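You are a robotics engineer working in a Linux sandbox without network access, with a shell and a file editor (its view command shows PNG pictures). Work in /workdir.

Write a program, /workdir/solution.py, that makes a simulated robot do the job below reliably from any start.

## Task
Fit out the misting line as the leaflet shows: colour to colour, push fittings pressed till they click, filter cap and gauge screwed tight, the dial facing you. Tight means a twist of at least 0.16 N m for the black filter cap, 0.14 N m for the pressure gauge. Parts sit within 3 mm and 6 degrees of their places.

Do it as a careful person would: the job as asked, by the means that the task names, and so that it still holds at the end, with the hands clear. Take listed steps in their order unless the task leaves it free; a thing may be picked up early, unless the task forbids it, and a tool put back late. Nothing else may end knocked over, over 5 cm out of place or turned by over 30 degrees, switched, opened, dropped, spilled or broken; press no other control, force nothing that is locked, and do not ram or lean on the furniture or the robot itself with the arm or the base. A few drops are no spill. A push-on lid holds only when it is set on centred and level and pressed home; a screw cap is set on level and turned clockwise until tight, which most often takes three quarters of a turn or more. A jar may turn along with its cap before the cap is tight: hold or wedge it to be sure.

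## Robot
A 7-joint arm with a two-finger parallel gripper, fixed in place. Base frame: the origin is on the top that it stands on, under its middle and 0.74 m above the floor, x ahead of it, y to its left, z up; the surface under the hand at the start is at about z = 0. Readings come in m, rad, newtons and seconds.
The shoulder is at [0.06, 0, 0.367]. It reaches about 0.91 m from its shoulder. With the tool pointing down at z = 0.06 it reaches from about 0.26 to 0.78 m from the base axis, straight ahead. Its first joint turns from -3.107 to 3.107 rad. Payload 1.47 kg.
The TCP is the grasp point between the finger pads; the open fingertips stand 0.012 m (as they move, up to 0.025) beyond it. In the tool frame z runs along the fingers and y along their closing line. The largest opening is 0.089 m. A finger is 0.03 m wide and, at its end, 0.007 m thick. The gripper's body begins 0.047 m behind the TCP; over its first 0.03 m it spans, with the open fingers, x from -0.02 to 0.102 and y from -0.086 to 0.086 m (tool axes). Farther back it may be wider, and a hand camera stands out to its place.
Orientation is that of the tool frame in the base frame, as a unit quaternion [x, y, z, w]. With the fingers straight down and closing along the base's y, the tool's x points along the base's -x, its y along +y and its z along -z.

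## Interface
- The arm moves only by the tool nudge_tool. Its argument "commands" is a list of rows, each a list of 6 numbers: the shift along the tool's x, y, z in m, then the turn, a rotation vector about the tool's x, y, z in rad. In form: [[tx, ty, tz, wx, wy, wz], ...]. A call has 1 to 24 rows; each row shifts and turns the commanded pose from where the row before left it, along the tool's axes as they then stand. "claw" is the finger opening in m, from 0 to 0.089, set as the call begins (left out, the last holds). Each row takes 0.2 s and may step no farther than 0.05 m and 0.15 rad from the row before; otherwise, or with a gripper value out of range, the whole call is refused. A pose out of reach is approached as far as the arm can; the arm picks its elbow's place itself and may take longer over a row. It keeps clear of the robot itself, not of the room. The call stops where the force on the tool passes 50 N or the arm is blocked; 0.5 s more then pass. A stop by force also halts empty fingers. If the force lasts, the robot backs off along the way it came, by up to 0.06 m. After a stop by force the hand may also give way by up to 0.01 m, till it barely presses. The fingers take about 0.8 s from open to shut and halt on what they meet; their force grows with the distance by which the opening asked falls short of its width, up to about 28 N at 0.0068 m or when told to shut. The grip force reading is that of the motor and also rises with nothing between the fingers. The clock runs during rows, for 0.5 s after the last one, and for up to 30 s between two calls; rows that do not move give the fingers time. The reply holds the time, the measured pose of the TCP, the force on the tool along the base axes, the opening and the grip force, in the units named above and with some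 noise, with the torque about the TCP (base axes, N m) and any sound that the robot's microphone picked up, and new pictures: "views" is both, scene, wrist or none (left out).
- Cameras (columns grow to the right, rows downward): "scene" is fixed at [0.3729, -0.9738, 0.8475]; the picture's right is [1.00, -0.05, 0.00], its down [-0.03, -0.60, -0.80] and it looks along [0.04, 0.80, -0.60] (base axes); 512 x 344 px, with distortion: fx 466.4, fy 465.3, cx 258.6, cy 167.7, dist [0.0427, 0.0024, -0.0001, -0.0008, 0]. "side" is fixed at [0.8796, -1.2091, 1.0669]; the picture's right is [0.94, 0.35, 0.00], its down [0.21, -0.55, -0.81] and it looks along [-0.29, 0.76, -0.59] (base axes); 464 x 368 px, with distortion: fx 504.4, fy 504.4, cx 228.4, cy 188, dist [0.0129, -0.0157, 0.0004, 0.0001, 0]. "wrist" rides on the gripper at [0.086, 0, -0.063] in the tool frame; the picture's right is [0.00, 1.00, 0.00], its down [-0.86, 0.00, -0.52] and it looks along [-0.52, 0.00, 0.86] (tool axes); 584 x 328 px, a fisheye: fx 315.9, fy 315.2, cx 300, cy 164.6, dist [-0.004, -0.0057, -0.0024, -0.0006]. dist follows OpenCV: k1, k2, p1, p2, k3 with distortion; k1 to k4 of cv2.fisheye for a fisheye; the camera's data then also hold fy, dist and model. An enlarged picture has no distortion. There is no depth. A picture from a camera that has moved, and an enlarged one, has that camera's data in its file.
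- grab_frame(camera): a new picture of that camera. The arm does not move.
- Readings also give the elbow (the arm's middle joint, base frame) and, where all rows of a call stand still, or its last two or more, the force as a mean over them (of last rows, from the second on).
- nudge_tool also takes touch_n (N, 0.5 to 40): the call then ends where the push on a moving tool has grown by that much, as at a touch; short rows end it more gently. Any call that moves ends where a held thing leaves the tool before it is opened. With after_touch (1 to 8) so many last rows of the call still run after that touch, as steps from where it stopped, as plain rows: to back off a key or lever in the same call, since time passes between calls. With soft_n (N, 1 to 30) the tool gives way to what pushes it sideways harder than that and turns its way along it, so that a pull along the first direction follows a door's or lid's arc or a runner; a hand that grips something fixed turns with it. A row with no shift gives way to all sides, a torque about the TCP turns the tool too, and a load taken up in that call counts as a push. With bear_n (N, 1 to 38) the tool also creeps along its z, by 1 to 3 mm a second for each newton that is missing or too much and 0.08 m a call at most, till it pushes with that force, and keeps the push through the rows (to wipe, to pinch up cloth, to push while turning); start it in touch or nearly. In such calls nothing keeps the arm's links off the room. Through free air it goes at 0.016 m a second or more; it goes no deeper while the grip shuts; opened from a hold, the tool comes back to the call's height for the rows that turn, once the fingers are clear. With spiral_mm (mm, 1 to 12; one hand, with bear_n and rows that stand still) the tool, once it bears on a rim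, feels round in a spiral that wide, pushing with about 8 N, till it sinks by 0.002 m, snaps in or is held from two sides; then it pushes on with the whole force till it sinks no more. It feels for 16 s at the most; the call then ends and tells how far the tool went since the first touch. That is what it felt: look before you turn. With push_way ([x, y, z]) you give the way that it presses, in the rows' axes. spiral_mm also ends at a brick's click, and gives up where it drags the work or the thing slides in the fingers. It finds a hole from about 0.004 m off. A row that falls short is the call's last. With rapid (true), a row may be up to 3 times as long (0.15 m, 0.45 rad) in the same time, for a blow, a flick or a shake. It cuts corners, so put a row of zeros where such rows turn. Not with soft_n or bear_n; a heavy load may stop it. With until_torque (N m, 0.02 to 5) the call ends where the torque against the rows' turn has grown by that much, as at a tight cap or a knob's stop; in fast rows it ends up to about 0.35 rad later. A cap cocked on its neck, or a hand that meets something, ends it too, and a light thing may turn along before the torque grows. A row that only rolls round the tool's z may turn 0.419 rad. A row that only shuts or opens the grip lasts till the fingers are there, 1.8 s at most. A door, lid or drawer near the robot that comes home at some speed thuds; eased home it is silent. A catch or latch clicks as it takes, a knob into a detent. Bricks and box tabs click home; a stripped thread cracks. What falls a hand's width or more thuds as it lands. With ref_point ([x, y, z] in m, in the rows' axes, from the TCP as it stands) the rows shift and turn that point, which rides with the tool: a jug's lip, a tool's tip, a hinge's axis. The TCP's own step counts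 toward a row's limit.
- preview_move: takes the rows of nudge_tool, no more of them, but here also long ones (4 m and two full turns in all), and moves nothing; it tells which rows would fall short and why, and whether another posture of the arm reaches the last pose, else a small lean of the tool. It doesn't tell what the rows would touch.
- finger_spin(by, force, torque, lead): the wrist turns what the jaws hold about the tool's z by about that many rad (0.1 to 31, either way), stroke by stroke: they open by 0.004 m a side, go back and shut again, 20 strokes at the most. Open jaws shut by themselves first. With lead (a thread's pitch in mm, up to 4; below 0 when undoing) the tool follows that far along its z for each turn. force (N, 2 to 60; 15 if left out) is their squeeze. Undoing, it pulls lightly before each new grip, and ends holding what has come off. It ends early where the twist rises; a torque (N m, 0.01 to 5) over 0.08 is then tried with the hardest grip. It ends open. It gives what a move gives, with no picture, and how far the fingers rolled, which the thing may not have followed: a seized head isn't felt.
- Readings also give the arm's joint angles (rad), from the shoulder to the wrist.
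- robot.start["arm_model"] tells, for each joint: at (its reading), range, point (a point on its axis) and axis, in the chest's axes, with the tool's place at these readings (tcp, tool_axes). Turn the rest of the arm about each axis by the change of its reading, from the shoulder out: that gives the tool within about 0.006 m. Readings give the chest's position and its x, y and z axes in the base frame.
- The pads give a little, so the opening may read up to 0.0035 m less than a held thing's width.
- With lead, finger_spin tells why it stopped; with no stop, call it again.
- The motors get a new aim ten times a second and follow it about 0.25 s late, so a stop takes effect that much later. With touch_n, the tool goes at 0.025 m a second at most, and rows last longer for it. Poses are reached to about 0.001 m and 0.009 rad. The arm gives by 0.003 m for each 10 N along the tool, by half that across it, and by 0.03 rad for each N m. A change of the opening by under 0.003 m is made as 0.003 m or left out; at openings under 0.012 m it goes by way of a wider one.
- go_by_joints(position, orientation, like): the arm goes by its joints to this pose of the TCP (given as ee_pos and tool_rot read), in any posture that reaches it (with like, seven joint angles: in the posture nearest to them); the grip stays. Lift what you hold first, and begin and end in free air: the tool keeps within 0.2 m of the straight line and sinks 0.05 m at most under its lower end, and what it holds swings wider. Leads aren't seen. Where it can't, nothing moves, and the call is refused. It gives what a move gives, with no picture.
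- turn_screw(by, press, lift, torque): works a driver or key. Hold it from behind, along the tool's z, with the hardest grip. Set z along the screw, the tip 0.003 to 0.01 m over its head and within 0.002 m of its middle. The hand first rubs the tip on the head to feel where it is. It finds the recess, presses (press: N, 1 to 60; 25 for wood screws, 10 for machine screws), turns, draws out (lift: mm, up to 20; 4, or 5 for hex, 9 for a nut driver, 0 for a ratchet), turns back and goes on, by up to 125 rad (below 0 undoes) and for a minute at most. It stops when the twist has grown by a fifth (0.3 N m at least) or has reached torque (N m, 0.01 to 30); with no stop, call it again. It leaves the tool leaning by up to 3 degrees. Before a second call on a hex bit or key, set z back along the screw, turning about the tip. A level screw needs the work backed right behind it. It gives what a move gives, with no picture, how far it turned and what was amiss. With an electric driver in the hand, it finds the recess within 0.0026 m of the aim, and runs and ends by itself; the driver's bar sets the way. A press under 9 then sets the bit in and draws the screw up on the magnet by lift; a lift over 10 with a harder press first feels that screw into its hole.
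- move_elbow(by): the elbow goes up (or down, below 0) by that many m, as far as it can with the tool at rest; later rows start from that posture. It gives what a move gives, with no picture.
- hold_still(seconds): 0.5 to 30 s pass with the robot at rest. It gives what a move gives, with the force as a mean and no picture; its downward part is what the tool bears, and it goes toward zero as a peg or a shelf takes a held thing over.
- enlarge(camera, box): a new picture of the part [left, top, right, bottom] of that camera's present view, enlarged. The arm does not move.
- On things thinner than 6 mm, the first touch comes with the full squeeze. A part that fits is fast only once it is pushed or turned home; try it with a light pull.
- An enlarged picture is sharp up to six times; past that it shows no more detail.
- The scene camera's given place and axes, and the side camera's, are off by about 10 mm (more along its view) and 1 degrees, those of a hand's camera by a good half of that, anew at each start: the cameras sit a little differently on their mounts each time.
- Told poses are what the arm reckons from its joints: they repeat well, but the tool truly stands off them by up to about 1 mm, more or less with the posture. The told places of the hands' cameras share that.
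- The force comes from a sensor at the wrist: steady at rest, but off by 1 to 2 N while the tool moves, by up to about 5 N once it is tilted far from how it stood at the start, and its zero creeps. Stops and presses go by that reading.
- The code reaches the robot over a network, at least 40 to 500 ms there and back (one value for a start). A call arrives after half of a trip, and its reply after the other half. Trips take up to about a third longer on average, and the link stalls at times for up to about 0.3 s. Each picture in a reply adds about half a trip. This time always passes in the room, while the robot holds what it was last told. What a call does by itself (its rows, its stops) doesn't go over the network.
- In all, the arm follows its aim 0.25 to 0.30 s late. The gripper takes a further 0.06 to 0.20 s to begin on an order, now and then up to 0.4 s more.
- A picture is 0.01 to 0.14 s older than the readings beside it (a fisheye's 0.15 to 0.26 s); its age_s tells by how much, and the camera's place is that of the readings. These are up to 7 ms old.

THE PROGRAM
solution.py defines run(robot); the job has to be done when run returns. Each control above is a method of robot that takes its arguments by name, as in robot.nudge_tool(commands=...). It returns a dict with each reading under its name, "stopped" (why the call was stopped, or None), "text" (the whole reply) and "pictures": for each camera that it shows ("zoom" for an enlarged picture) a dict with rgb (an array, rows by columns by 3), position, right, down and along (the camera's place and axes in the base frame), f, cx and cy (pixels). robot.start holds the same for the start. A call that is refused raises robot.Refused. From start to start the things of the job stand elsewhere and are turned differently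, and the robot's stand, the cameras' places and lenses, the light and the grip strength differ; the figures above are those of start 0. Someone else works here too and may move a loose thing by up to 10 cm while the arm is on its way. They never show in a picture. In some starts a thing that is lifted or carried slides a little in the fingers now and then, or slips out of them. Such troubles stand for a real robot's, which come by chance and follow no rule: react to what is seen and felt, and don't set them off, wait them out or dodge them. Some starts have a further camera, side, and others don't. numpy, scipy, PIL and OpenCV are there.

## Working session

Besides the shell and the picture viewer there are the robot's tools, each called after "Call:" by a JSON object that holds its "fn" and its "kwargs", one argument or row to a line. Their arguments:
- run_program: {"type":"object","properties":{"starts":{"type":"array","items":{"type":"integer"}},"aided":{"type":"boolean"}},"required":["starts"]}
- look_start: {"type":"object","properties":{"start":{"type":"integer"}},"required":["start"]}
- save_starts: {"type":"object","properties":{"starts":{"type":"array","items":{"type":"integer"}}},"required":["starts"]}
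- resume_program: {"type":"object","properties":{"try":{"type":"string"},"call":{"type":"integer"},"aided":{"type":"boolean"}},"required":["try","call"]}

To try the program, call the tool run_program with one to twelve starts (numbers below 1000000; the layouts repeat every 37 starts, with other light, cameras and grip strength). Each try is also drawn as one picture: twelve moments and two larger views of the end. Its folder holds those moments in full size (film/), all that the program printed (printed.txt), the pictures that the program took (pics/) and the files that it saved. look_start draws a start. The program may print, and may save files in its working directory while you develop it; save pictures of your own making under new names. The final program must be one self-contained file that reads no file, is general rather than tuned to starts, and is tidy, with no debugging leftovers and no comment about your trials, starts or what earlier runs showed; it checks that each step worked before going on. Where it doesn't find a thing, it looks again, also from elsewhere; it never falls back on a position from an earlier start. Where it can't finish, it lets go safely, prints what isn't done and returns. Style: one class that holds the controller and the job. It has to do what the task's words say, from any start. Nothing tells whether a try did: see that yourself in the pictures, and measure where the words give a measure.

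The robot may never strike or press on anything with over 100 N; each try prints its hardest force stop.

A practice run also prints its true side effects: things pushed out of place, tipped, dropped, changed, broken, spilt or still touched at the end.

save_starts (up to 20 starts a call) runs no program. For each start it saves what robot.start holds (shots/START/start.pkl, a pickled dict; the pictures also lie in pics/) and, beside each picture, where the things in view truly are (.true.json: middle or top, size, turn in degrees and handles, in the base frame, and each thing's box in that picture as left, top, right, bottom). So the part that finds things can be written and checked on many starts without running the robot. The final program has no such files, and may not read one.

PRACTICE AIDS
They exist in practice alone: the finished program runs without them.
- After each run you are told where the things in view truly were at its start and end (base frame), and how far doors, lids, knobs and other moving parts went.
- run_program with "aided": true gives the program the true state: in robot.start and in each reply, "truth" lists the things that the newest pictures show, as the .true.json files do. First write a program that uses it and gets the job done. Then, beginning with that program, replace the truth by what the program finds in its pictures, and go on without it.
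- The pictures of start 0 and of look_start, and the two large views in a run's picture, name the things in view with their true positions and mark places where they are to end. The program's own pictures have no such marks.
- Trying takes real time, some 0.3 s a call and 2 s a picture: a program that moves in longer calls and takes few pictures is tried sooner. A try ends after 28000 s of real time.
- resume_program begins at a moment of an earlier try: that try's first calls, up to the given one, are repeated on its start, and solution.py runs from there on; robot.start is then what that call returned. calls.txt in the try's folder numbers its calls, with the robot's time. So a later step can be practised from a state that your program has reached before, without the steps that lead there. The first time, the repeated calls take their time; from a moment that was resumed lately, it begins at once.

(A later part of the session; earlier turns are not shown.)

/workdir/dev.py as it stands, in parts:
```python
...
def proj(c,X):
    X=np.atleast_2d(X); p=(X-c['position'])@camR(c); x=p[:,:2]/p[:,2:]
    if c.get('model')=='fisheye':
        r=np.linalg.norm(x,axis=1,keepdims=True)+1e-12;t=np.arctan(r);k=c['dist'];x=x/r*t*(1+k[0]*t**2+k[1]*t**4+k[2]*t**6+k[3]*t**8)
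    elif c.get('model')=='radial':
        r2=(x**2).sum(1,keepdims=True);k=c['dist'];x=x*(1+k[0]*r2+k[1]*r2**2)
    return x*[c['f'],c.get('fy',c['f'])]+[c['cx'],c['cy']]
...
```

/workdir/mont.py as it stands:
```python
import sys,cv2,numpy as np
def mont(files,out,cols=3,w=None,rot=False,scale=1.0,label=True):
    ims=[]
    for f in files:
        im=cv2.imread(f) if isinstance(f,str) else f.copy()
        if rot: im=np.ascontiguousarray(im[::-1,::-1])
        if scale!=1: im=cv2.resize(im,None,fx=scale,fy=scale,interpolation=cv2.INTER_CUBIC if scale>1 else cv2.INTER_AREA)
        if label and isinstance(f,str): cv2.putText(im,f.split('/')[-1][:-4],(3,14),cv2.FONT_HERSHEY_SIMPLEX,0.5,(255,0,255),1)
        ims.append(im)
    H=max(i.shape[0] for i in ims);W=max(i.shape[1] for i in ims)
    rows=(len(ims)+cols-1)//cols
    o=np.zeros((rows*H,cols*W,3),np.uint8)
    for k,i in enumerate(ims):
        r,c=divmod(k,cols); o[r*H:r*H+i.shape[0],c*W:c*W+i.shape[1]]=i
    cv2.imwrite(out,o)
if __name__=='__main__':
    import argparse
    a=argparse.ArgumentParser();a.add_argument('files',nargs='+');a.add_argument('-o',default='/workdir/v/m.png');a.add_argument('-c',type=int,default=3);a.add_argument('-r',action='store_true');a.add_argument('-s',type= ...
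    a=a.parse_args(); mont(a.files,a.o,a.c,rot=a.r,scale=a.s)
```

View /workdir/v/a.png

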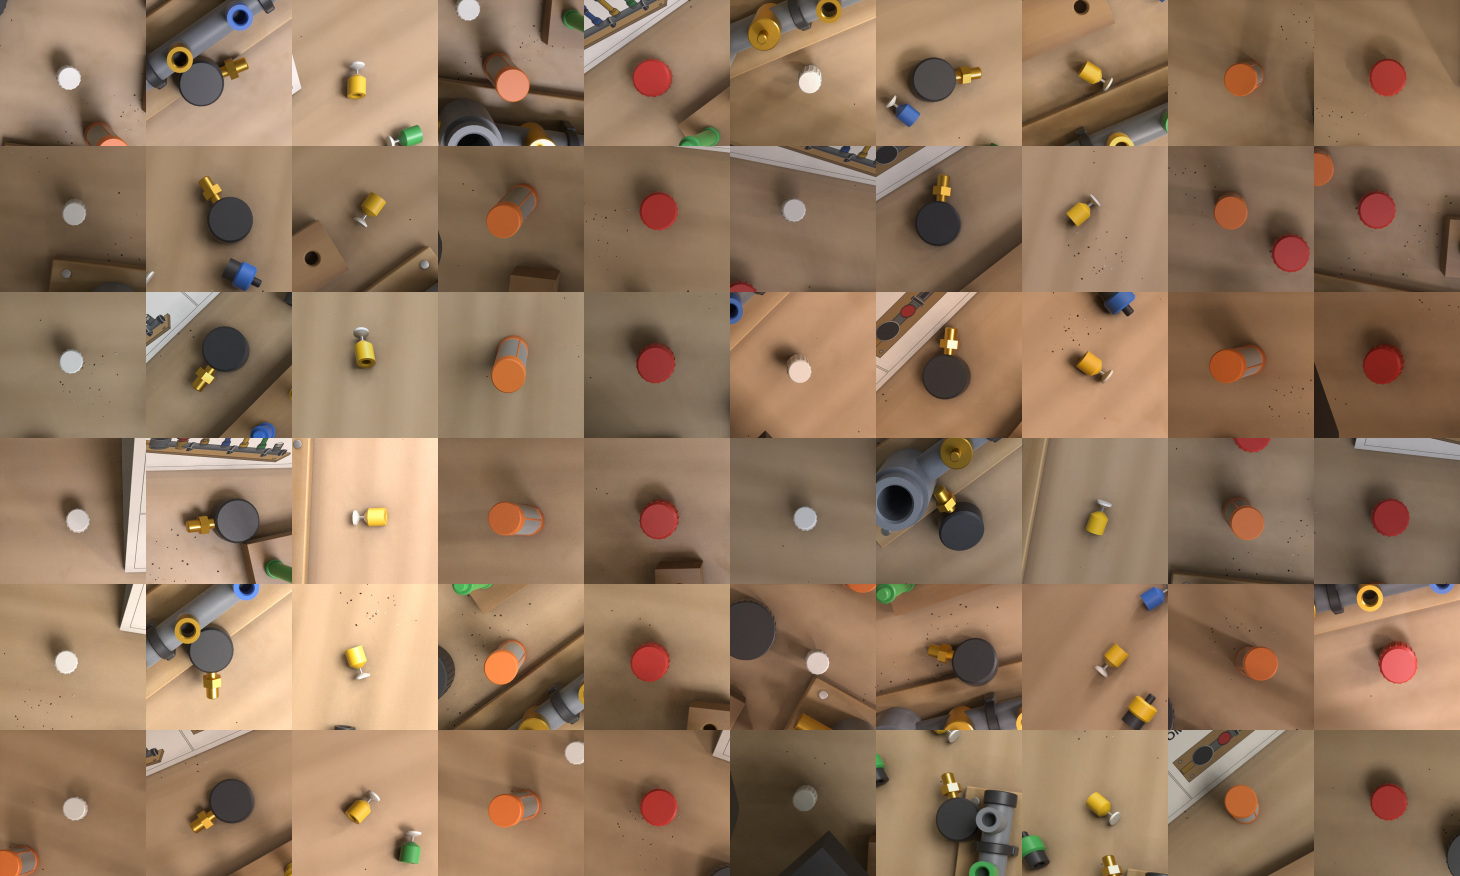

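View /workdir/v/b.png

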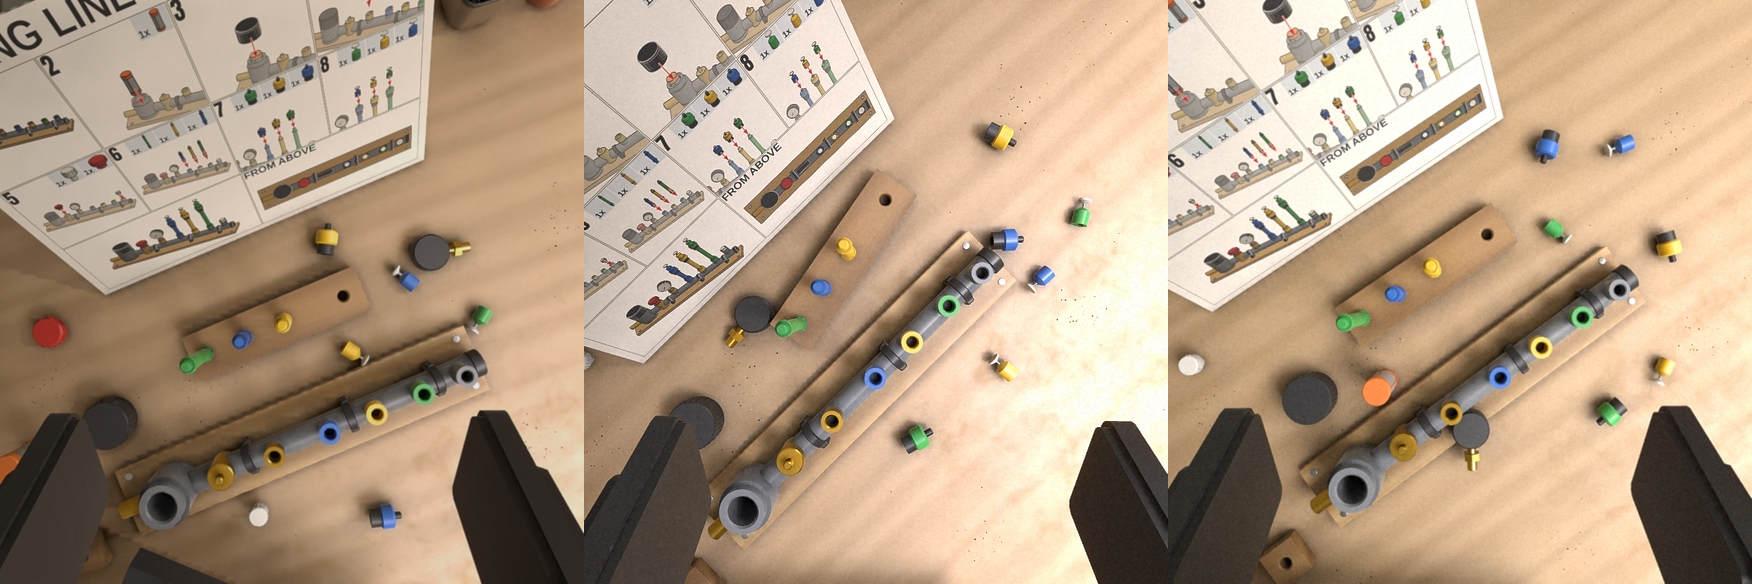

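```bash
mkdir -p /workdir/src; cd /workdir/src; cat > a_head.py <<'E'
"""Fit out the misting line in the order of the leaflet.

Every thing is modelled as a few turned or box-shaped solids. The models serve to
measure poses in enlarged wrist pictures and to keep the arm clear of the bench.
Poses are 4 x 4 matrices in the base frame, lengths are metres unless marked mm.
"""
import itertools
from functools import lru_cache
from types import SimpleNamespace

import cv2
import numpy as np
from scipy.spatial.transform import Rotation

MM = 0.001
EAST, NORTH, UP = np.eye(3)


# ---------------------------------------------------------------- poses

def unit(v):
    return v / np.maximum(np.linalg.norm(v, axis=-1, keepdims=True), 1e-12)


def pose(rot=np.eye(3), pos=(0, 0, 0)):
    out = np.eye(4)
    out[:3, :3], out[:3, 3] = rot, pos
    return out


def shift(*pos):
    return pose(pos=np.ravel(pos))


def turn(rotvec):
    return pose(Rotation.from_rotvec(rotvec).as_matrix())


def screw(step):
    """The pose of three shifts and a rotation vector."""
    return shift(step[:3]) @ turn(step[3:])


def inverse(frame):
    return pose(frame[:3, :3].T, -frame[:3, 3] @ frame[:3, :3])


def carry(frame, points):
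    return np.asarray(points) @ frame[:3, :3].T + frame[:3, 3]


def aimed(z, x_hint, pos=(0, 0, 0)):
    """A pose with the given z axis and its x axis as near to x_hint as can be."""
    z = unit(np.asarray(z, float))
    x = x_hint - z * (z @ x_hint)
    x = unit(x if np.linalg.norm(x) > 1e-6 else np.cross(z, np.roll(x_hint, 1)))
    return pose(np.c_[x, np.cross(z, x), z], pos)


def heading(angle):
    return np.array([np.cos(angle), np.sin(angle), 0])


def bearing(v):
    return np.arctan2(v[1], v[0])


def angle_between(a, b):
    return np.arccos(np.clip(a @ b, -1, 1))


def wrap(angle):
    return (angle + np.pi) % (2 * np.pi) - np.pi


def ramp(value, low, high):
    return np.clip((value - low) / (high - low), 0, 1)


def spaced(low, high, step):
    """The middles of equal pieces of an interval, none longer than step."""
    count = max(1, int(np.ceil(abs(high - low) / step)))
    return low + (high - low) * (np.arange(count) + 0.5) / count


E
cat > b_solids.py <<'E'
# ---------------------------------------------------------------- solids

CELL = 0.2 * MM


def lathe(profile, frame=np.eye(4), step=2.0):
    """A turned solid. Rows: height and radius in mm, paint of the band that follows."""
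    section = np.array([row[:2] for row in profile], float) * MM
    low, high, radius = section[:, 0].min(), section[:, 0].max(), section[:, 1].max()
    corner = np.array([low, -radius]) - 6 * MM
    size = np.ceil((np.array([high, radius]) + 6 * MM - corner) / CELL).astype(int)
    inside = np.zeros(size, np.uint8)
    for side in (1, -1):
        polygon = ((section * [1, side] - corner) / CELL)[:, ::-1]
        cv2.fillPoly(inside, [np.round(polygon * 16).astype(np.int32)], 1, shift=4)
    field = cv2.distanceTransform(1 - inside, cv2.DIST_L2, 5) - cv2.distanceTransform(inside, cv2.DIST_L2, 5)

    def circle(height, r, pitch):
        angles = spaced(0, 2 * np.pi, min(0.5, pitch * MM / max(r, 1e-4)))
        out = np.c_[np.cos(angles), np.sin(angles), 0 * angles]
        return out * r + height * UP, out

    edges, skin = [], []
    for i, (height, r) in enumerate(section):
        if r > 0:
            points, out = circle(height, r, step)
            edges.append(np.c_[points, np.cross(UP, out)])
        if i + 1 < len(section):
            run = section[i + 1] - section[i]
            along = unit(run)
            for t in spaced(0, 1, 1.3 * step * MM / np.linalg.norm(run)):
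                points, out = circle(*(section[i] + t * run), 1.3 * step)
                paint = np.full(len(points), PAINTS.index(profile[i][2]))
                skin.append(np.c_[points, out * along[0] - UP * along[1], paint])
    return SimpleNamespace(frame=frame, section=section, corner=corner, field=field * CELL, step=step * MM,
                           middle=(low + high) / 2 * UP, half=np.array([radius, radius, (high - low) / 2]),
                           edges=np.vstack(edges), skin=np.vstack(skin))


def block(low, high, paint="any", frame=np.eye(4), step=10.0):
    """A box between two corners given in mm."""
    low, high = np.minimum(low, high) * MM, np.maximum(low, high) * MM
    edges, skin = [], []
    for axis in range(3):
        others = [(axis + 1) % 3, (axis + 2) % 3]
        for a, b in itertools.product(*[(low[k], high[k]) for k in others]):
            edges += [np.r_[np.roll([t, a, b], axis), np.eye(3)[axis]] for t in spaced(low[axis], high[axis], step * MM)]
        grid = list(itertools.product(*[spaced(low[k], high[k], step * MM) for k in others]))
        for level, sign in ((low[axis], -1), (high[axis], 1)):
            skin += [np.r_[np.roll([level, a, b], axis), sign * np.eye(3)[axis], PAINTS.index(paint)] for a, b in grid]
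    return SimpleNamespace(frame=frame, section=None, middle=(low + high) / 2, half=(high - low) / 2,
                           edges=np.array(edges), skin=np.array(skin))


def placed(shape, frame):
    """A shape, which is a list of solids, moved to a pose."""
    return [SimpleNamespace(**{**vars(solid), "frame": frame @ solid.frame}) for solid in shape]


def distance(shape, points, reach=0.1):
    """Signed distance of points from a shape, exact enough up to reach."""
    flat = points.reshape(-1, 3)
    nearest = np.full(len(flat), reach)
    low, high = flat.min(0) - reach, flat.max(0) + reach
    for solid in shape:
        middle, extent = carry(solid.frame, solid.middle), abs(solid.frame[:3, :3]) @ solid.half
        if (middle + extent < low).any() or (middle - extent > high).any():
            continue
        local = (flat - solid.frame[:3, 3]) @ solid.frame[:3, :3]
        over = abs(local - solid.middle) - solid.half
        near = np.flatnonzero((over[:, 0] < reach) & (over[:, 1] < reach) & (over[:, 2] < reach))
        local, over = local[near], over[near]
        if solid.section is None:
            gap = np.linalg.norm(np.maximum(over, 0), axis=1) + np.minimum(over.max(1), 0)
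        else:
            radial = np.hypot(local[:, 0], local[:, 1])
            cell = np.round((np.c_[local[:, 2], radial] - solid.corner) / CELL).astype(int)
            cell = np.clip(cell, 0, np.array(solid.field.shape) - 1)
            hull = np.hypot(np.maximum(radial - solid.half[0], 0), np.maximum(over[:, 2], 0))
            gap = solid.field[cell[:, 0], cell[:, 1]]
            gap = np.where(hull > 0, np.maximum(gap, hull), gap)
        nearest[near] = np.minimum(nearest[near], gap)
    return nearest.reshape(points.shape[:-1])


SIGHT_STEPS = np.cumsum(np.minimum(0.7 * 1.15 ** np.arange(36), 9)) * MM


def in_sight(points, eye, screens):
    """Which points can be seen from eye past the screening solids."""
    if not len(points):
        return np.zeros(0, bool)
    rays = eye - points
    length = np.linalg.norm(rays, axis=1)[:, None]
    steps = np.minimum(SIGHT_STEPS, length - 0.03) / length
    return distance(screens, points[:, None] + rays[:, None] * steps[..., None], MM).min(1) > -0.35 * MM


def outline(shape, eye, screens=()):
    """Points and tangents of the shape's edges and limbs that can be seen from eye."""
    rows = []
    for solid in shape:
        found = [solid.edges]
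        if solid.section is not None:
            local = carry(inverse(solid.frame), eye)
            for (z0, r0), (z1, r1) in zip(solid.section, solid.section[1:]):
                if z1 - z0 < 1.5 * MM:
                    continue
                cosine = (r0 + (r1 - r0) / (z1 - z0) * (local[2] - z0)) / max(np.hypot(*local[:2]), 1e-9)
                for side in (1, -1) if abs(cosine) < 1 else ():
                    out = heading(bearing(local) + side * np.arccos(cosine))
                    first, last = out * r0 + z0 * UP, out * r1 + z1 * UP
                    t = spaced(0, 1, 0.7 * solid.step / (z1 - z0))[:, None]
                    found.append(np.c_[first + t * (last - first), np.tile(unit(last - first), (len(t), 1))])
        found = np.vstack(found)
        rows.append(np.c_[carry(solid.frame, found[:, :3]), found[:, 3:] @ solid.frame[:3, :3].T])
    rows = np.vstack(rows)
    rows = rows[in_sight(rows[:, :3], eye, list(shape) + list(screens))]
    return rows[:, :3], rows[:, 3:]


def surface(shape, eye, screens=(), most=400):
    """Points, paints and apparent areas of the shape's faces that can be seen from eye."""
    rows = np.vstack([np.c_[carry(s.frame, s.skin[:, :3]), s.skin[:, 3:6] @ s.frame[:3, :3].T, s.skin[:, 6]]
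                      for s in shape])
    facing = (unit(eye - rows[:, :3]) * rows[:, 3:6]).sum(1)
    keep = np.flatnonzero((facing > 0.15) & (rows[:, 6] != PAINTS.index("any")))
    keep = keep[np.unique(np.linspace(0, len(keep) - 1, most).astype(int))] if len(keep) else keep
    keep = keep[in_sight(rows[keep, :3], eye, list(shape) + list(screens))]
    return rows[keep, :3], rows[keep, 6].astype(int), facing[keep]


def hull_points(shape):
    return np.vstack([carry(s.frame, np.vstack([s.skin[:, :3], s.edges[:, :3]])) for s in shape])


E
cat > c_models.py <<'E'
# ---------------------------------------------------------------- the things

PAINTS = ("any", "blue", "yellow", "green", "red", "orange", "brass", "black", "grey", "white")
COLOURS = ("blue", "yellow", "green")
ALONG_X, ALONG_Y = turn(np.pi / 2 * NORTH), turn(-np.pi / 2 * EAST)


def riser(c, length):
    top = length - 9
    return [lathe([(0, 0, c), (0, 5, c), (1, 6, c), (13, 6, c), (13, 9, c), (17, 9, c), (18.5, 7, c),
                   (top - 5.5, 7, c), (top - 4, 9, c), (top - 1.5, 9, c), (top, 7.5, c), (top, 5, c),
                   (length - 1, 5, c), (length, 4, c), (length, 0, c)])]


def valve(c):
    k = "black"
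    return [lathe([(10, 0, k), (10, 5.3, k), (1.2, 5.3, k), (0, 6.5, k), (0, 10.5, k), (11.5, 10.5, c), (11.5, 11, c),
                   (13.5, 13, c), (26, 13, c), (28, 11, c), (28, 4, k), (36, 4, k), (37, 3, k), (37, 0, k)])]


def nozzle(c):
    w = "white"
    return [lathe([(10, 0, "any"), (10, 4.3, "any"), (1.2, 4.3, c), (0, 5.5, c), (0, 9, c), (16, 9, c), (21, 3, c),
                   (21, 1.5, "any"), (26, 1.5, w), (26, 2, w), (29, 7.5, w), (31, 7.5, w), (31, 0, w)], step=1.5)]


def port(paint, x, top):
    return lathe([(top - 14, 0, "any"), (top - 14, 11, paint), (top, 11, paint), (top, 7.5, paint),
                  (top - 1.2, 6.3, "any"), (top - 13, 6.3, "any"), (top - 13, 0, "any")], shift(x * MM, 0, 0), 1.5)


SHAPES = {
    "screen": [lathe([(0, 0, "orange"), (0, 14, "orange"), (1, 15, "orange"), (8, 15, "orange"), (8, 14, "grey"),
                      (56, 14, "orange"), (56, 15, "orange"), (64.5, 15, "orange"), (66, 13.5, "orange"),
                      (66, 0, "orange")], step=2.5)],
    "cap": [lathe([(27, 0, "black"), (27, 24, "black"), (0, 24, "black"), (0, 28, "black"), (30.5, 28, "black"),
                   (32, 26.5, "black"), (32, 0, "black")], step=3)],
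    "gauge": [lathe([(0, 0, "brass"), (0, 5, "brass"), (1, 6, "brass"), (12, 6, "brass"), (12, 8, "brass"),
                     (20, 8, "brass"), (20, 5, "brass"), (27, 5, "brass"), (27, 0, "brass")], step=1.5),
              lathe([(-10, 0, "white"), (-10, 19, "black"), (-10, 22, "black"), (8, 22, "black"), (10, 20, "black"),
                     (10, 0, "black")], shift(0, 0, 48 * MM) @ ALONG_Y, 2.5)],
    "knob": [lathe([(10, 0, "any"), (10, 4.3, "any"), (1.2, 4.3, "red"), (0, 5.5, "red"), (0, 10.5, "red"),
                    (11, 10.5, "red"), (14, 18, "red"), (23, 18, "red"), (25, 16, "red"), (25, 0, "red")])],
    "bung": [lathe([(0, 0, "white"), (0, 5, "white"), (1, 6, "white"), (12, 6, "white"), (12, 9.5, "white"),
                    (13.5, 11, "white"), (24.5, 11, "white"), (26, 9.5, "white"), (26, 0, "white")], step=1.5)],
}
for colour, length in zip(COLOURS, (74, 94, 114)):
    SHAPES.update({colour + " riser": riser(colour, length), colour + " valve": valve(colour),
                   colour + " nozzle": nozzle(colour)})

# The line's frame: origin on the bench under the blue port, x towards the bung, y towards the leaflet.
BOWL_X, TAP_X, GAUGE_X, BUNG_X, PORT_PITCH, PORT_TOP = -197, -132, -66, 163, 56, 62
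PORTS = {c: port(c, i * PORT_PITCH, PORT_TOP) for i, c in enumerate(COLOURS)}
PORTS.update(
    gauge=port("brass", GAUGE_X, PORT_TOP), bung=port("grey", BUNG_X, PORT_TOP),
    tap=lathe([(11, 0, "any"), (11, 15, "brass"), (55, 15, "brass"), (56, 14, "brass"), (56, 4.5, "brass"),
               (66, 4.5, "brass"), (67, 3.5, "brass"), (67, 0, "brass")], shift(TAP_X * MM, 0, 0), 1.5),
    bowl=lathe([(11, 0, "any"), (11, 27, "grey"), (64, 27, "grey"), (64, 23, "grey"), (76, 23, "grey"),
                (76, 17.5, "grey"), (74, 15.5, "any"), (22, 15.5, "any"), (22, 0, "any")], shift(BOWL_X * MM, 0, 0)))


def rod(x0, x1, radius, paint):
    return lathe([(x0, 0, paint), (x0, radius, paint), (x1, radius, paint), (x1, 0, paint)],
                 shift(0, 0, 33 * MM) @ ALONG_X, 5)


PIPE = [rod(-172, 178, 12.5, "grey"), rod(178, 190, 15, "black"), rod(-255, -222, 8, "brass")]
CLAMPS = [solid for x in (-99, 28, 138) for solid in (rod(x - 5, x + 5, 15.5, "black"),
                                                      block((x - 5, -19, 11), (x + 5, 19, 33), "black"))]
BOARD = block((-250, -40, 0), (195, 40, 11), step=20)
LINE = list(PORTS.values()) + PIPE + CLAMPS + [BOARD]


E
cat > d_vision.py <<'E'
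# ---------------------------------------------------------------- pictures

WOOD = np.array([1.0, 0.82, 0.65])


def told_frame(picture):
    rot = Rotation.from_matrix(np.c_[picture["right"], picture["down"], picture["along"]]).as_matrix()
    return pose(rot, picture["position"])


def make_view(picture, correction, balance):
    """A picture with its corrected camera pose; balance is the gain that makes the bench look like WOOD."""
    told = told_frame(picture)
    return SimpleNamespace(told=told, frame=told @ correction, rgb=np.asarray(picture["rgb"], np.float32),
                           focal=np.array([picture["f"], picture.get("fy", picture["f"])]),
                           centre=np.array([picture["cx"], picture["cy"]]), balance=balance, cache={},
                           fisheye=picture["dist"] if picture.get("model") == "fisheye" else None)


def project(view, points):
    local = (points - view.frame[:3, 3]) @ view.frame[:3, :3]
    if view.fisheye is None:
        flat = local[..., :2] / np.maximum(local[..., 2:], 1e-3)
    else:
        angle = np.arctan2(np.hypot(local[..., :1], local[..., 1:2]), local[..., 2:])
        flat = unit(local[..., :2]) * angle * np.polyval([*view.fisheye[::-1], 1], angle ** 2)
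    return flat * view.focal + view.centre


def on_level(view, pixels, height):
    """Where the rays through pixels of an enlarged picture meet a level plane."""
    flat = (np.asarray(pixels, float) - view.centre) / view.focal
    rays = np.concatenate([flat, np.ones_like(flat[..., :1])], -1) @ view.frame[:3, :3].T
    return view.frame[:3, 3] + rays * (height - view.frame[2, 3]) / np.minimum(rays[..., 2:], -1e-3)


def framed(view, pixels, border=3):
    return ((pixels >= border) & (pixels < np.array(view.rgb.shape[1::-1]) - border)).all(-1)


def pixels_per_metre(view, point):
    return view.focal[0] / np.linalg.norm(point - view.frame[:3, 3])


def sample(image, pixels):
    pixels = pixels.astype(np.float32)
    return cv2.remap(image, pixels[..., 0], pixels[..., 1], cv2.INTER_LINEAR, borderMode=cv2.BORDER_REPLICATE)


def blurred(view, sigma):
    sigma = 2 ** (round(2 * np.log2(max(sigma, 1))) / 2)
    if sigma not in view.cache:
        view.cache[sigma] = cv2.GaussianBlur(view.rgb, (0, 0), sigma)
    return view.cache[sigma]


def white_balance(pictures):
    """Gains from the bench, the commonest warm colour in the pictures."""
    rgb = np.vstack([np.asarray(p["rgb"], float)[::4, ::4].reshape(-1, 3) for p in pictures])
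    warm = rgb[(rgb[:, 0] > 60) & (rgb[:, 0] < 235) & (rgb[:, 0] > 1.2 * rgb[:, 2])]
    if len(warm) < 0.1 * len(rgb):
        warm = rgb[rgb[:, 0] > 30]
    gain = WOOD / np.median(warm / warm[:, :1], axis=0)
    return (gain / gain.mean()).astype(np.float32)


def paint_maps(view):
    """For each of PAINTS, how well each pixel agrees with it, from 0 to 1."""
    if "paints" not in view.cache:
        raw = blurred(view, 1)
        kept = ramp(raw.max(2, keepdims=True), 255, 240)
        hue, sat, value = cv2.split(cv2.cvtColor(raw * (1 + kept * (view.balance - 1)), cv2.COLOR_RGB2HSV))
        sat = sat * value / (value + 6)
        bench = value[(abs(hue - 30) < 15) & (sat > 0.15) & (sat < 0.55)]
        light = value / (np.median(bench) if bench.size > 0.03 * value.size else 140)

        def hues(low, high, soft):
            return ramp(abs((hue - (low + high) / 2 + 180) % 360 - 180), (high - low) / 2 + soft, (high - low) / 2)

        warm = hues(10, 50, 25)
        plain = warm * ramp(sat, 0.26, 0.13) + (1 - warm) * ramp(sat, 0.42, 0.28)
        maps = dict(
            any=np.ones_like(hue),
            blue=hues(200, 232, 12) * ramp(sat, 0.25, 0.42),
            yellow=hues(42, 66, 6) * np.maximum(ramp(sat, 0.35, 0.52), ramp(hue, 45, 52) * ramp(sat, 0.22, 0.35)),
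            green=hues(105, 155, 20) * ramp(sat, 0.15, 0.3),
            red=hues(-15, 7, 6) * ramp(sat, 0.25, 0.42),
            orange=hues(14, 25, 5) * ramp(sat, 0.42, 0.58),
            brass=hues(33, 58, 6) * ramp(sat, 0.45, 0.62),
            black=np.maximum(plain * ramp(light, 0.85, 0.6), ramp(light, 0.25, 0.15)),
            grey=np.maximum(plain, 0.6 * ramp(sat, 0.35, 0.25)) * ramp(light, 0.15, 0.3),
            white=plain * ramp(light, 0.5, 0.9))
        view.cache["paints"] = np.stack([maps[paint] for paint in PAINTS]).astype(np.float32)
    return view.cache["paints"]


def edge_normals(view, points, tangents):
    pixels = project(view, points)
    along = unit(project(view, points + 1e-5 * tangents) - pixels)
    return pixels, along[:, ::-1] * [1, -1]


def match_edges(view, points, tangents, reach):
    """For model edge points, the nearby picture edge: its pixel, the edge normal and a weight."""
    pixels, normals = edge_normals(view, points, tangents)
    pitch = max(0.5, reach * pixels_per_metre(view, points.mean(0)) / 10)
    offsets = np.arange(-17, 18) * pitch
    line = pixels[:, None] + normals[:, None] * offsets[:, None]
    image, sideways = blurred(view, 0.8 * pitch), 2 * max(pitch, 1) * (normals[:, ::-1] * [1, -1])[:, None]
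    profile = sum(sample(image, line + k * sideways) for k in (-1, 0, 1)) / 3
    slope = np.linalg.norm(profile[:, 2:] - profile[:, :-2], axis=2) / min(pitch, 1)
    peak = (slope[:, 1:-1] > slope[:, :-2]) & (slope[:, 1:-1] >= slope[:, 2:])
    strength = slope[:, 1:-1] ** 2 / (slope[:, 1:-1] ** 2 + 12 ** 2)
    merit = peak * strength * slope[:, 1:-1] ** 0.3 * np.exp(-0.5 * (offsets[2:-2] / (7 * pitch)) ** 2)
    rows, best = np.arange(len(points)), merit.argmax(1)
    before, at, after = (slope[rows, best + k] for k in range(3))
    offset = offsets[best + 2] + pitch * np.clip(0.5 * (before - after) / np.minimum(before - 2 * at + after, -1e-6), -1, 1)
    weight = (peak * strength)[rows, best] * framed(view, pixels)
    return pixels + normals * offset[:, None], normals, weight


def misses(view, points, matches):
    """How far model points lie off their matched edges, in metres at the thing."""
    pixels, normals, _ = matches
    return ((project(view, points) - pixels) * normals).sum(1) / pixels_per_metre(view, points.mean(0))


def robust_solve(residuals, weights, spread, offset, scale):
    """Parameters that minimise robust residuals under a Gaussian prior centred on -offset."""
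    x, free = np.zeros(len(spread)), np.flatnonzero(spread)
    base = residuals(x)
    jacobian = np.stack([(residuals(1e-6 * np.eye(len(x))[k]) - base) / 1e-6 for k in free], 1)
    prior = 1 / np.asarray(spread)[free] ** 2
    for _ in range(6):
        w = weights / (1 + ((base + jacobian @ x[free]) / scale) ** 2) ** 2 / (0.5 * MM) ** 2
        x[free] = -np.linalg.solve(jacobian.T @ (jacobian * w[:, None]) + np.diag(prior),
                                   jacobian.T @ (w * base) + prior * offset[free])
    return x


def refine(shape, frame, sights, spread, axes=None, reaches=(1.5, 1.2, 0.9, 0.6, 0.4, 0.3)):
    """Fit a shape's pose to the edges in sights, which are pairs of a view and what screens it.

    spread is the expected error of the first guess: three shifts and three turns in the pose axes.
    Returns the pose and the share of the outline that the pictures support.
    """
    axes = shift(frame[:3, 3]) if axes is None else axes
    to_axes, total, support = inverse(axes), np.zeros(6), 0.0
    for reach in np.array(reaches) * MM:
        solids, terms = placed(shape, frame), []
        for view, screens in sights:
            points, tangents = outline(solids, view.frame[:3, 3], screens)
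            keep = framed(view, project(view, points))
            if keep.sum() >= 8:
                terms.append((view, points[keep], match_edges(view, points[keep], tangents[keep], reach)))
        if not terms:
            return frame, 0.0

        def residuals(x):
            motion = axes @ screw(x) @ to_axes
            return np.concatenate([misses(view, carry(motion, points), found) for view, points, found in terms])

        weights = np.concatenate([found[2] for _, _, found in terms])
        step = robust_solve(residuals, weights, np.array(spread, float), total, reach)
        frame, total = axes @ screw(step) @ to_axes @ frame, total + step
        support = np.mean(np.minimum(2 * weights, 1) * (abs(residuals(step)) < max(0.35 * MM, reach / 2)))
    return frame, support


def paint_probes(solids, view, screens):
    """Pixels that should show a paint, or, just outside the shape, should not: pixels, paints, signed weights."""
    eye = view.frame[:3, 3]
    points, paints, areas = surface(solids, eye, screens, 260)
    if len(points) < 8:
        return None
    counts = np.bincount(paints, areas)
    weights = areas / np.sqrt(counts[paints])
    weights /= weights.sum()
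    rim, tangents = outline(solids, eye, screens)
    rim, tangents = rim[::1 + len(rim) // 120], tangents[::1 + len(rim) // 120]
    across = 1.6 * MM * unit(np.cross(tangents, rim - eye))
    halo = np.vstack([rim + across, rim - across])
    depth = np.linspace(-1, 1, 41)[:, None] * 2 * max(np.linalg.norm(s.half) for s in solids)
    halo = halo[distance(solids, halo[:, None] + unit(halo - eye)[:, None] * depth, 2 * MM).min(1) > 0.8 * MM]
    inner, outer = project(view, points), project(view, halo)
    beside = paints[np.linalg.norm(outer[:, None] - inner, axis=2).argmin(1)] if len(halo) else paints[:0]
    return np.vstack([inner, outer]), np.r_[paints, beside], np.r_[weights, np.full(len(halo), -0.6 / max(len(halo), 1))]


def paint_scores(view, probes, slides):
    """How well the picture shows the probes' paints when they are slid by each of slides."""
    pixels, paints, weights = probes
    maps = paint_maps(view)
    at = np.round(pixels + slides[:, None]).astype(int)
    seen = framed(view, at, 0)
    at = at * seen[..., None]
    return (maps[paints, at[..., 1], at[..., 0]] * seen) @ weights


def slide_search(shape, frame, view, screens, radius):
    """Slide a guessed pose across the picture, by up to radius, to where the paints agree best."""
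    solids = placed(shape, frame)
    probes = paint_probes(solids, view, screens)
    if probes is None:
        return -1.0, np.zeros(2)
    scale, best = pixels_per_metre(view, frame[:3, 3]), np.zeros(2)
    for span, pitch in ((radius, max(radius / 12, 1.5 * MM)), (max(radius / 12, 1.5 * MM), 0.4 * MM)):
        steps = np.arange(-(span // pitch), span // pitch + 1) * pitch * scale
        slides = best + np.stack(np.meshgrid(steps, steps), -1).reshape(-1, 2)
        scores = paint_scores(view, probes, slides)
        best = slides[np.argmax(scores - 1e-5 * np.linalg.norm(slides - best, axis=1))]
    return scores.max(), best


def slid_level(view, frame, point, slide):
    """The pose moved level, so that point moves by slide in the picture."""
    return shift(on_level(view, project(view, point) + slide, point[2]) - point) @ frame


E
cat > ../build.sh <<'E'
#!/bin/bash
cd /workdir; python3 - <<'P'
import glob
open('core.py','w').write(''.join(open(f).read() for f in sorted(glob.glob('src/[a-z]_*.py'))).rstrip()+'\n')
P
E
chmod +x ../build.sh
# PAINTS must precede the solids' use only at call time
cd /workdir; ./build.sh; time python3 -c "import core"
cat > viz.py <<'E'
import core as C, numpy as np, cv2
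from dev import loadcam
from mont import mont
np.set_printoptions(precision=4,suppress=True,linewidth=160)
def draw(view,solids,screens=(),im=None,col=(255,0,255)):
    if im is None: im=np.ascontiguousarray(view.rgb[:,:,::-1].clip(0,255).astype(np.uint8))
    p,t=C.outline(solids,view.frame[:3,3],screens)
    if len(p):
        u,n=C.edge_normals(view,p,t); d=n[:,::-1]*[1,-1]*2
        for a,b in zip(u,d):
            if abs(a).max()<3000: cv2.line(im,tuple(((a-b)*16).astype(int).tolist()),tuple(((a+b)*16).astype(int).tolist()),col,1,cv2.LINE_AA,4)
    return im
E
```

```text
real	0m0.333s
user	0m0.486s
sys	0m0.040s
```

```bash
cd /workdir && ls && cat build.sh && wc -l src/* && cat src/a_head.py src/b_solids.py
```

```text
__pycache__
build.sh
core.py
dev.py
hi.py
k0.py
mont.py
pics
runs
shots
solution.py
src
start0
tr.py
v
viz.py
#!/bin/bash
cd /workdir; python3 - <<'P'
import glob
open('core.py','w').write(''.join(open(f).read() for f in sorted(glob.glob('src/[a-z]_*.py'))).rstrip()+'\n')
P
   85 src/a_head.py
  136 src/b_solids.py
   73 src/c_models.py
  219 src/d_vision.py
  513 total
"""Fit out the misting line in the order of the leaflet.

Every thing is modelled as a few turned or box-shaped solids. The models serve to
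measure poses in enlarged wrist pictures and to keep the arm clear of the bench.
Poses are 4 x 4 matrices in the base frame, lengths are metres unless marked mm.
"""
import itertools
from functools import lru_cache
from types import SimpleNamespace

import cv2
import numpy as np
from scipy.spatial.transform import Rotation

MM = 0.001
EAST, NORTH, UP = np.eye(3)


# ---------------------------------------------------------------- poses

def unit(v):
    return v / np.maximum(np.linalg.norm(v, axis=-1, keepdims=True), 1e-12)


def pose(rot=np.eye(3), pos=(0, 0, 0)):
    out = np.eye(4)
    out[:3, :3], out[:3, 3] = rot, pos
    return out


def shift(*pos):
    return pose(pos=np.ravel(pos))


def turn(rotvec):
    return pose(Rotation.from_rotvec(rotvec).as_matrix())


def screw(step):
    """The pose of three shifts and a rotation vector."""
    return shift(step[:3]) @ turn(step[3:])


def inverse(frame):
    return pose(frame[:3, :3].T, -frame[:3, 3] @ frame[:3, :3])


def carry(frame, points):
    return np.asarray(points) @ frame[:3, :3].T + frame[:3, 3]


def aimed(z, x_hint, pos=(0, 0, 0)):
    """A pose with the given z axis and its x axis as near to x_hint as can be."""
    z = unit(np.asarray(z, float))
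    x = x_hint - z * (z @ x_hint)
    x = unit(x if np.linalg.norm(x) > 1e-6 else np.cross(z, np.roll(x_hint, 1)))
    return pose(np.c_[x, np.cross(z, x), z], pos)


def heading(angle):
    return np.array([np.cos(angle), np.sin(angle), 0])


def bearing(v):
    return np.arctan2(v[1], v[0])


def angle_between(a, b):
    return np.arccos(np.clip(a @ b, -1, 1))


def wrap(angle):
    return (angle + np.pi) % (2 * np.pi) - np.pi


def ramp(value, low, high):
    return np.clip((value - low) / (high - low), 0, 1)


def spaced(low, high, step):
    """The middles of equal pieces of an interval, none longer than step."""
    count = max(1, int(np.ceil(abs(high - low) / step)))
    return low + (high - low) * (np.arange(count) + 0.5) / count


# ---------------------------------------------------------------- solids

CELL = 0.2 * MM


def lathe(profile, frame=np.eye(4), step=2.0):
    """A turned solid. Rows: height and radius in mm, paint of the band that follows."""
    section = np.array([row[:2] for row in profile], float) * MM
    low, high, radius = section[:, 0].min(), section[:, 0].max(), section[:, 1].max()
    corner = np.array([low, -radius]) - 6 * MM
    size = np.ceil((np.array([high, radius]) + 6 * MM - corner) / CELL).astype(int)
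    inside = np.zeros(size, np.uint8)
    for side in (1, -1):
        polygon = ((section * [1, side] - corner) / CELL)[:, ::-1]
        cv2.fillPoly(inside, [np.round(polygon * 16).astype(np.int32)], 1, shift=4)
    field = cv2.distanceTransform(1 - inside, cv2.DIST_L2, 5) - cv2.distanceTransform(inside, cv2.DIST_L2, 5)

    def circle(height, r, pitch):
        angles = spaced(0, 2 * np.pi, min(0.5, pitch * MM / max(r, 1e-4)))
        out = np.c_[np.cos(angles), np.sin(angles), 0 * angles]
        return out * r + height * UP, out

    edges, skin = [], []
    for i, (height, r) in enumerate(section):
        if r > 0:
            points, out = circle(height, r, step)
            edges.append(np.c_[points, np.cross(UP, out)])
        if i + 1 < len(section):
            run = section[i + 1] - section[i]
            along = unit(run)
            for t in spaced(0, 1, 1.3 * step * MM / np.linalg.norm(run)):
                points, out = circle(*(section[i] + t * run), 1.3 * step)
                paint = np.full(len(points), PAINTS.index(profile[i][2]))
                skin.append(np.c_[points, out * along[0] - UP * along[1], paint])
    return SimpleNamespace(frame=frame, section=section, corner=corner, field=field * CELL, step=step * MM,
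                           middle=(low + high) / 2 * UP, half=np.array([radius, radius, (high - low) / 2]),
                           edges=np.vstack(edges), skin=np.vstack(skin))


def block(low, high, paint="any", frame=np.eye(4), step=10.0):
    """A box between two corners given in mm."""
    low, high = np.minimum(low, high) * MM, np.maximum(low, high) * MM
    edges, skin = [], []
    for axis in range(3):
        others = [(axis + 1) % 3, (axis + 2) % 3]
        for a, b in itertools.product(*[(low[k], high[k]) for k in others]):
            edges += [np.r_[np.roll([t, a, b], axis), np.eye(3)[axis]] for t in spaced(low[axis], high[axis], step * MM)]
        grid = list(itertools.product(*[spaced(low[k], high[k], step * MM) for k in others]))
        for level, sign in ((low[axis], -1), (high[axis], 1)):
            skin += [np.r_[np.roll([level, a, b], axis), sign * np.eye(3)[axis], PAINTS.index(paint)] for a, b in grid]
    return SimpleNamespace(frame=frame, section=None, middle=(low + high) / 2, half=(high - low) / 2,
                           edges=np.array(edges), skin=np.array(skin))


def placed(shape, frame):
    """A shape, which is a list of solids, moved to a pose."""
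    return [SimpleNamespace(**{**vars(solid), "frame": frame @ solid.frame}) for solid in shape]


def distance(shape, points, reach=0.1):
    """Signed distance of points from a shape, exact enough up to reach."""
    flat = points.reshape(-1, 3)
    nearest = np.full(len(flat), reach)
    low, high = flat.min(0) - reach, flat.max(0) + reach
    for solid in shape:
        middle, extent = carry(solid.frame, solid.middle), abs(solid.frame[:3, :3]) @ solid.half
        if (middle + extent < low).any() or (middle - extent > high).any():
            continue
        local = (flat - solid.frame[:3, 3]) @ solid.frame[:3, :3]
        over = abs(local - solid.middle) - solid.half
        near = np.flatnonzero((over[:, 0] < reach) & (over[:, 1] < reach) & (over[:, 2] < reach))
        local, over = local[near], over[near]
        if solid.section is None:
            gap = np.linalg.norm(np.maximum(over, 0), axis=1) + np.minimum(over.max(1), 0)
        else:
            radial = np.hypot(local[:, 0], local[:, 1])
            cell = np.round((np.c_[local[:, 2], radial] - solid.corner) / CELL).astype(int)
            cell = np.clip(cell, 0, np.array(solid.field.shape) - 1)
            hull = np.hypot(np.maximum(radial - solid.half[0], 0), np.maximum(over[:, 2], 0))
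            gap = solid.field[cell[:, 0], cell[:, 1]]
            gap = np.where(hull > 0, np.maximum(gap, hull), gap)
        nearest[near] = np.minimum(nearest[near], gap)
    return nearest.reshape(points.shape[:-1])


SIGHT_STEPS = np.cumsum(np.minimum(0.7 * 1.15 ** np.arange(36), 9)) * MM


def in_sight(points, eye, screens):
    """Which points can be seen from eye past the screening solids."""
    if not len(points):
        return np.zeros(0, bool)
    rays = eye - points
    length = np.linalg.norm(rays, axis=1)[:, None]
    steps = np.minimum(SIGHT_STEPS, length - 0.03) / length
    return distance(screens, points[:, None] + rays[:, None] * steps[..., None], MM).min(1) > -0.35 * MM


def outline(shape, eye, screens=()):
    """Points and tangents of the shape's edges and limbs that can be seen from eye."""
    rows = []
    for solid in shape:
        found = [solid.edges]
        if solid.section is not None:
            local = carry(inverse(solid.frame), eye)
            for (z0, r0), (z1, r1) in zip(solid.section, solid.section[1:]):
                if z1 - z0 < 1.5 * MM:
                    continue
                cosine = (r0 + (r1 - r0) / (z1 - z0) * (local[2] - z0)) / max(np.hypot(*local[:2]), 1e-9)
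                for side in (1, -1) if abs(cosine) < 1 else ():
                    out = heading(bearing(local) + side * np.arccos(cosine))
                    first, last = out * r0 + z0 * UP, out * r1 + z1 * UP
                    t = spaced(0, 1, 0.7 * solid.step / (z1 - z0))[:, None]
                    found.append(np.c_[first + t * (last - first), np.tile(unit(last - first), (len(t), 1))])
        found = np.vstack(found)
        rows.append(np.c_[carry(solid.frame, found[:, :3]), found[:, 3:] @ solid.frame[:3, :3].T])
    rows = np.vstack(rows)
    rows = rows[in_sight(rows[:, :3], eye, list(shape) + list(screens))]
    return rows[:, :3], rows[:, 3:]


def surface(shape, eye, screens=(), most=400):
    """Points, paints and apparent areas of the shape's faces that can be seen from eye."""
    rows = np.vstack([np.c_[carry(s.frame, s.skin[:, :3]), s.skin[:, 3:6] @ s.frame[:3, :3].T, s.skin[:, 6]]
                      for s in shape])
    facing = (unit(eye - rows[:, :3]) * rows[:, 3:6]).sum(1)
    keep = np.flatnonzero((facing > 0.15) & (rows[:, 6] != PAINTS.index("any")))
    keep = keep[np.unique(np.linspace(0, len(keep) - 1, most).astype(int))] if len(keep) else keep
    keep = keep[in_sight(rows[keep, :3], eye, list(shape) + list(screens))]
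    return rows[keep, :3], rows[keep, 6].astype(int), facing[keep]


def hull_points(shape):
    return np.vstack([carry(s.frame, np.vstack([s.skin[:, :3], s.edges[:, :3]])) for s in shape])
```

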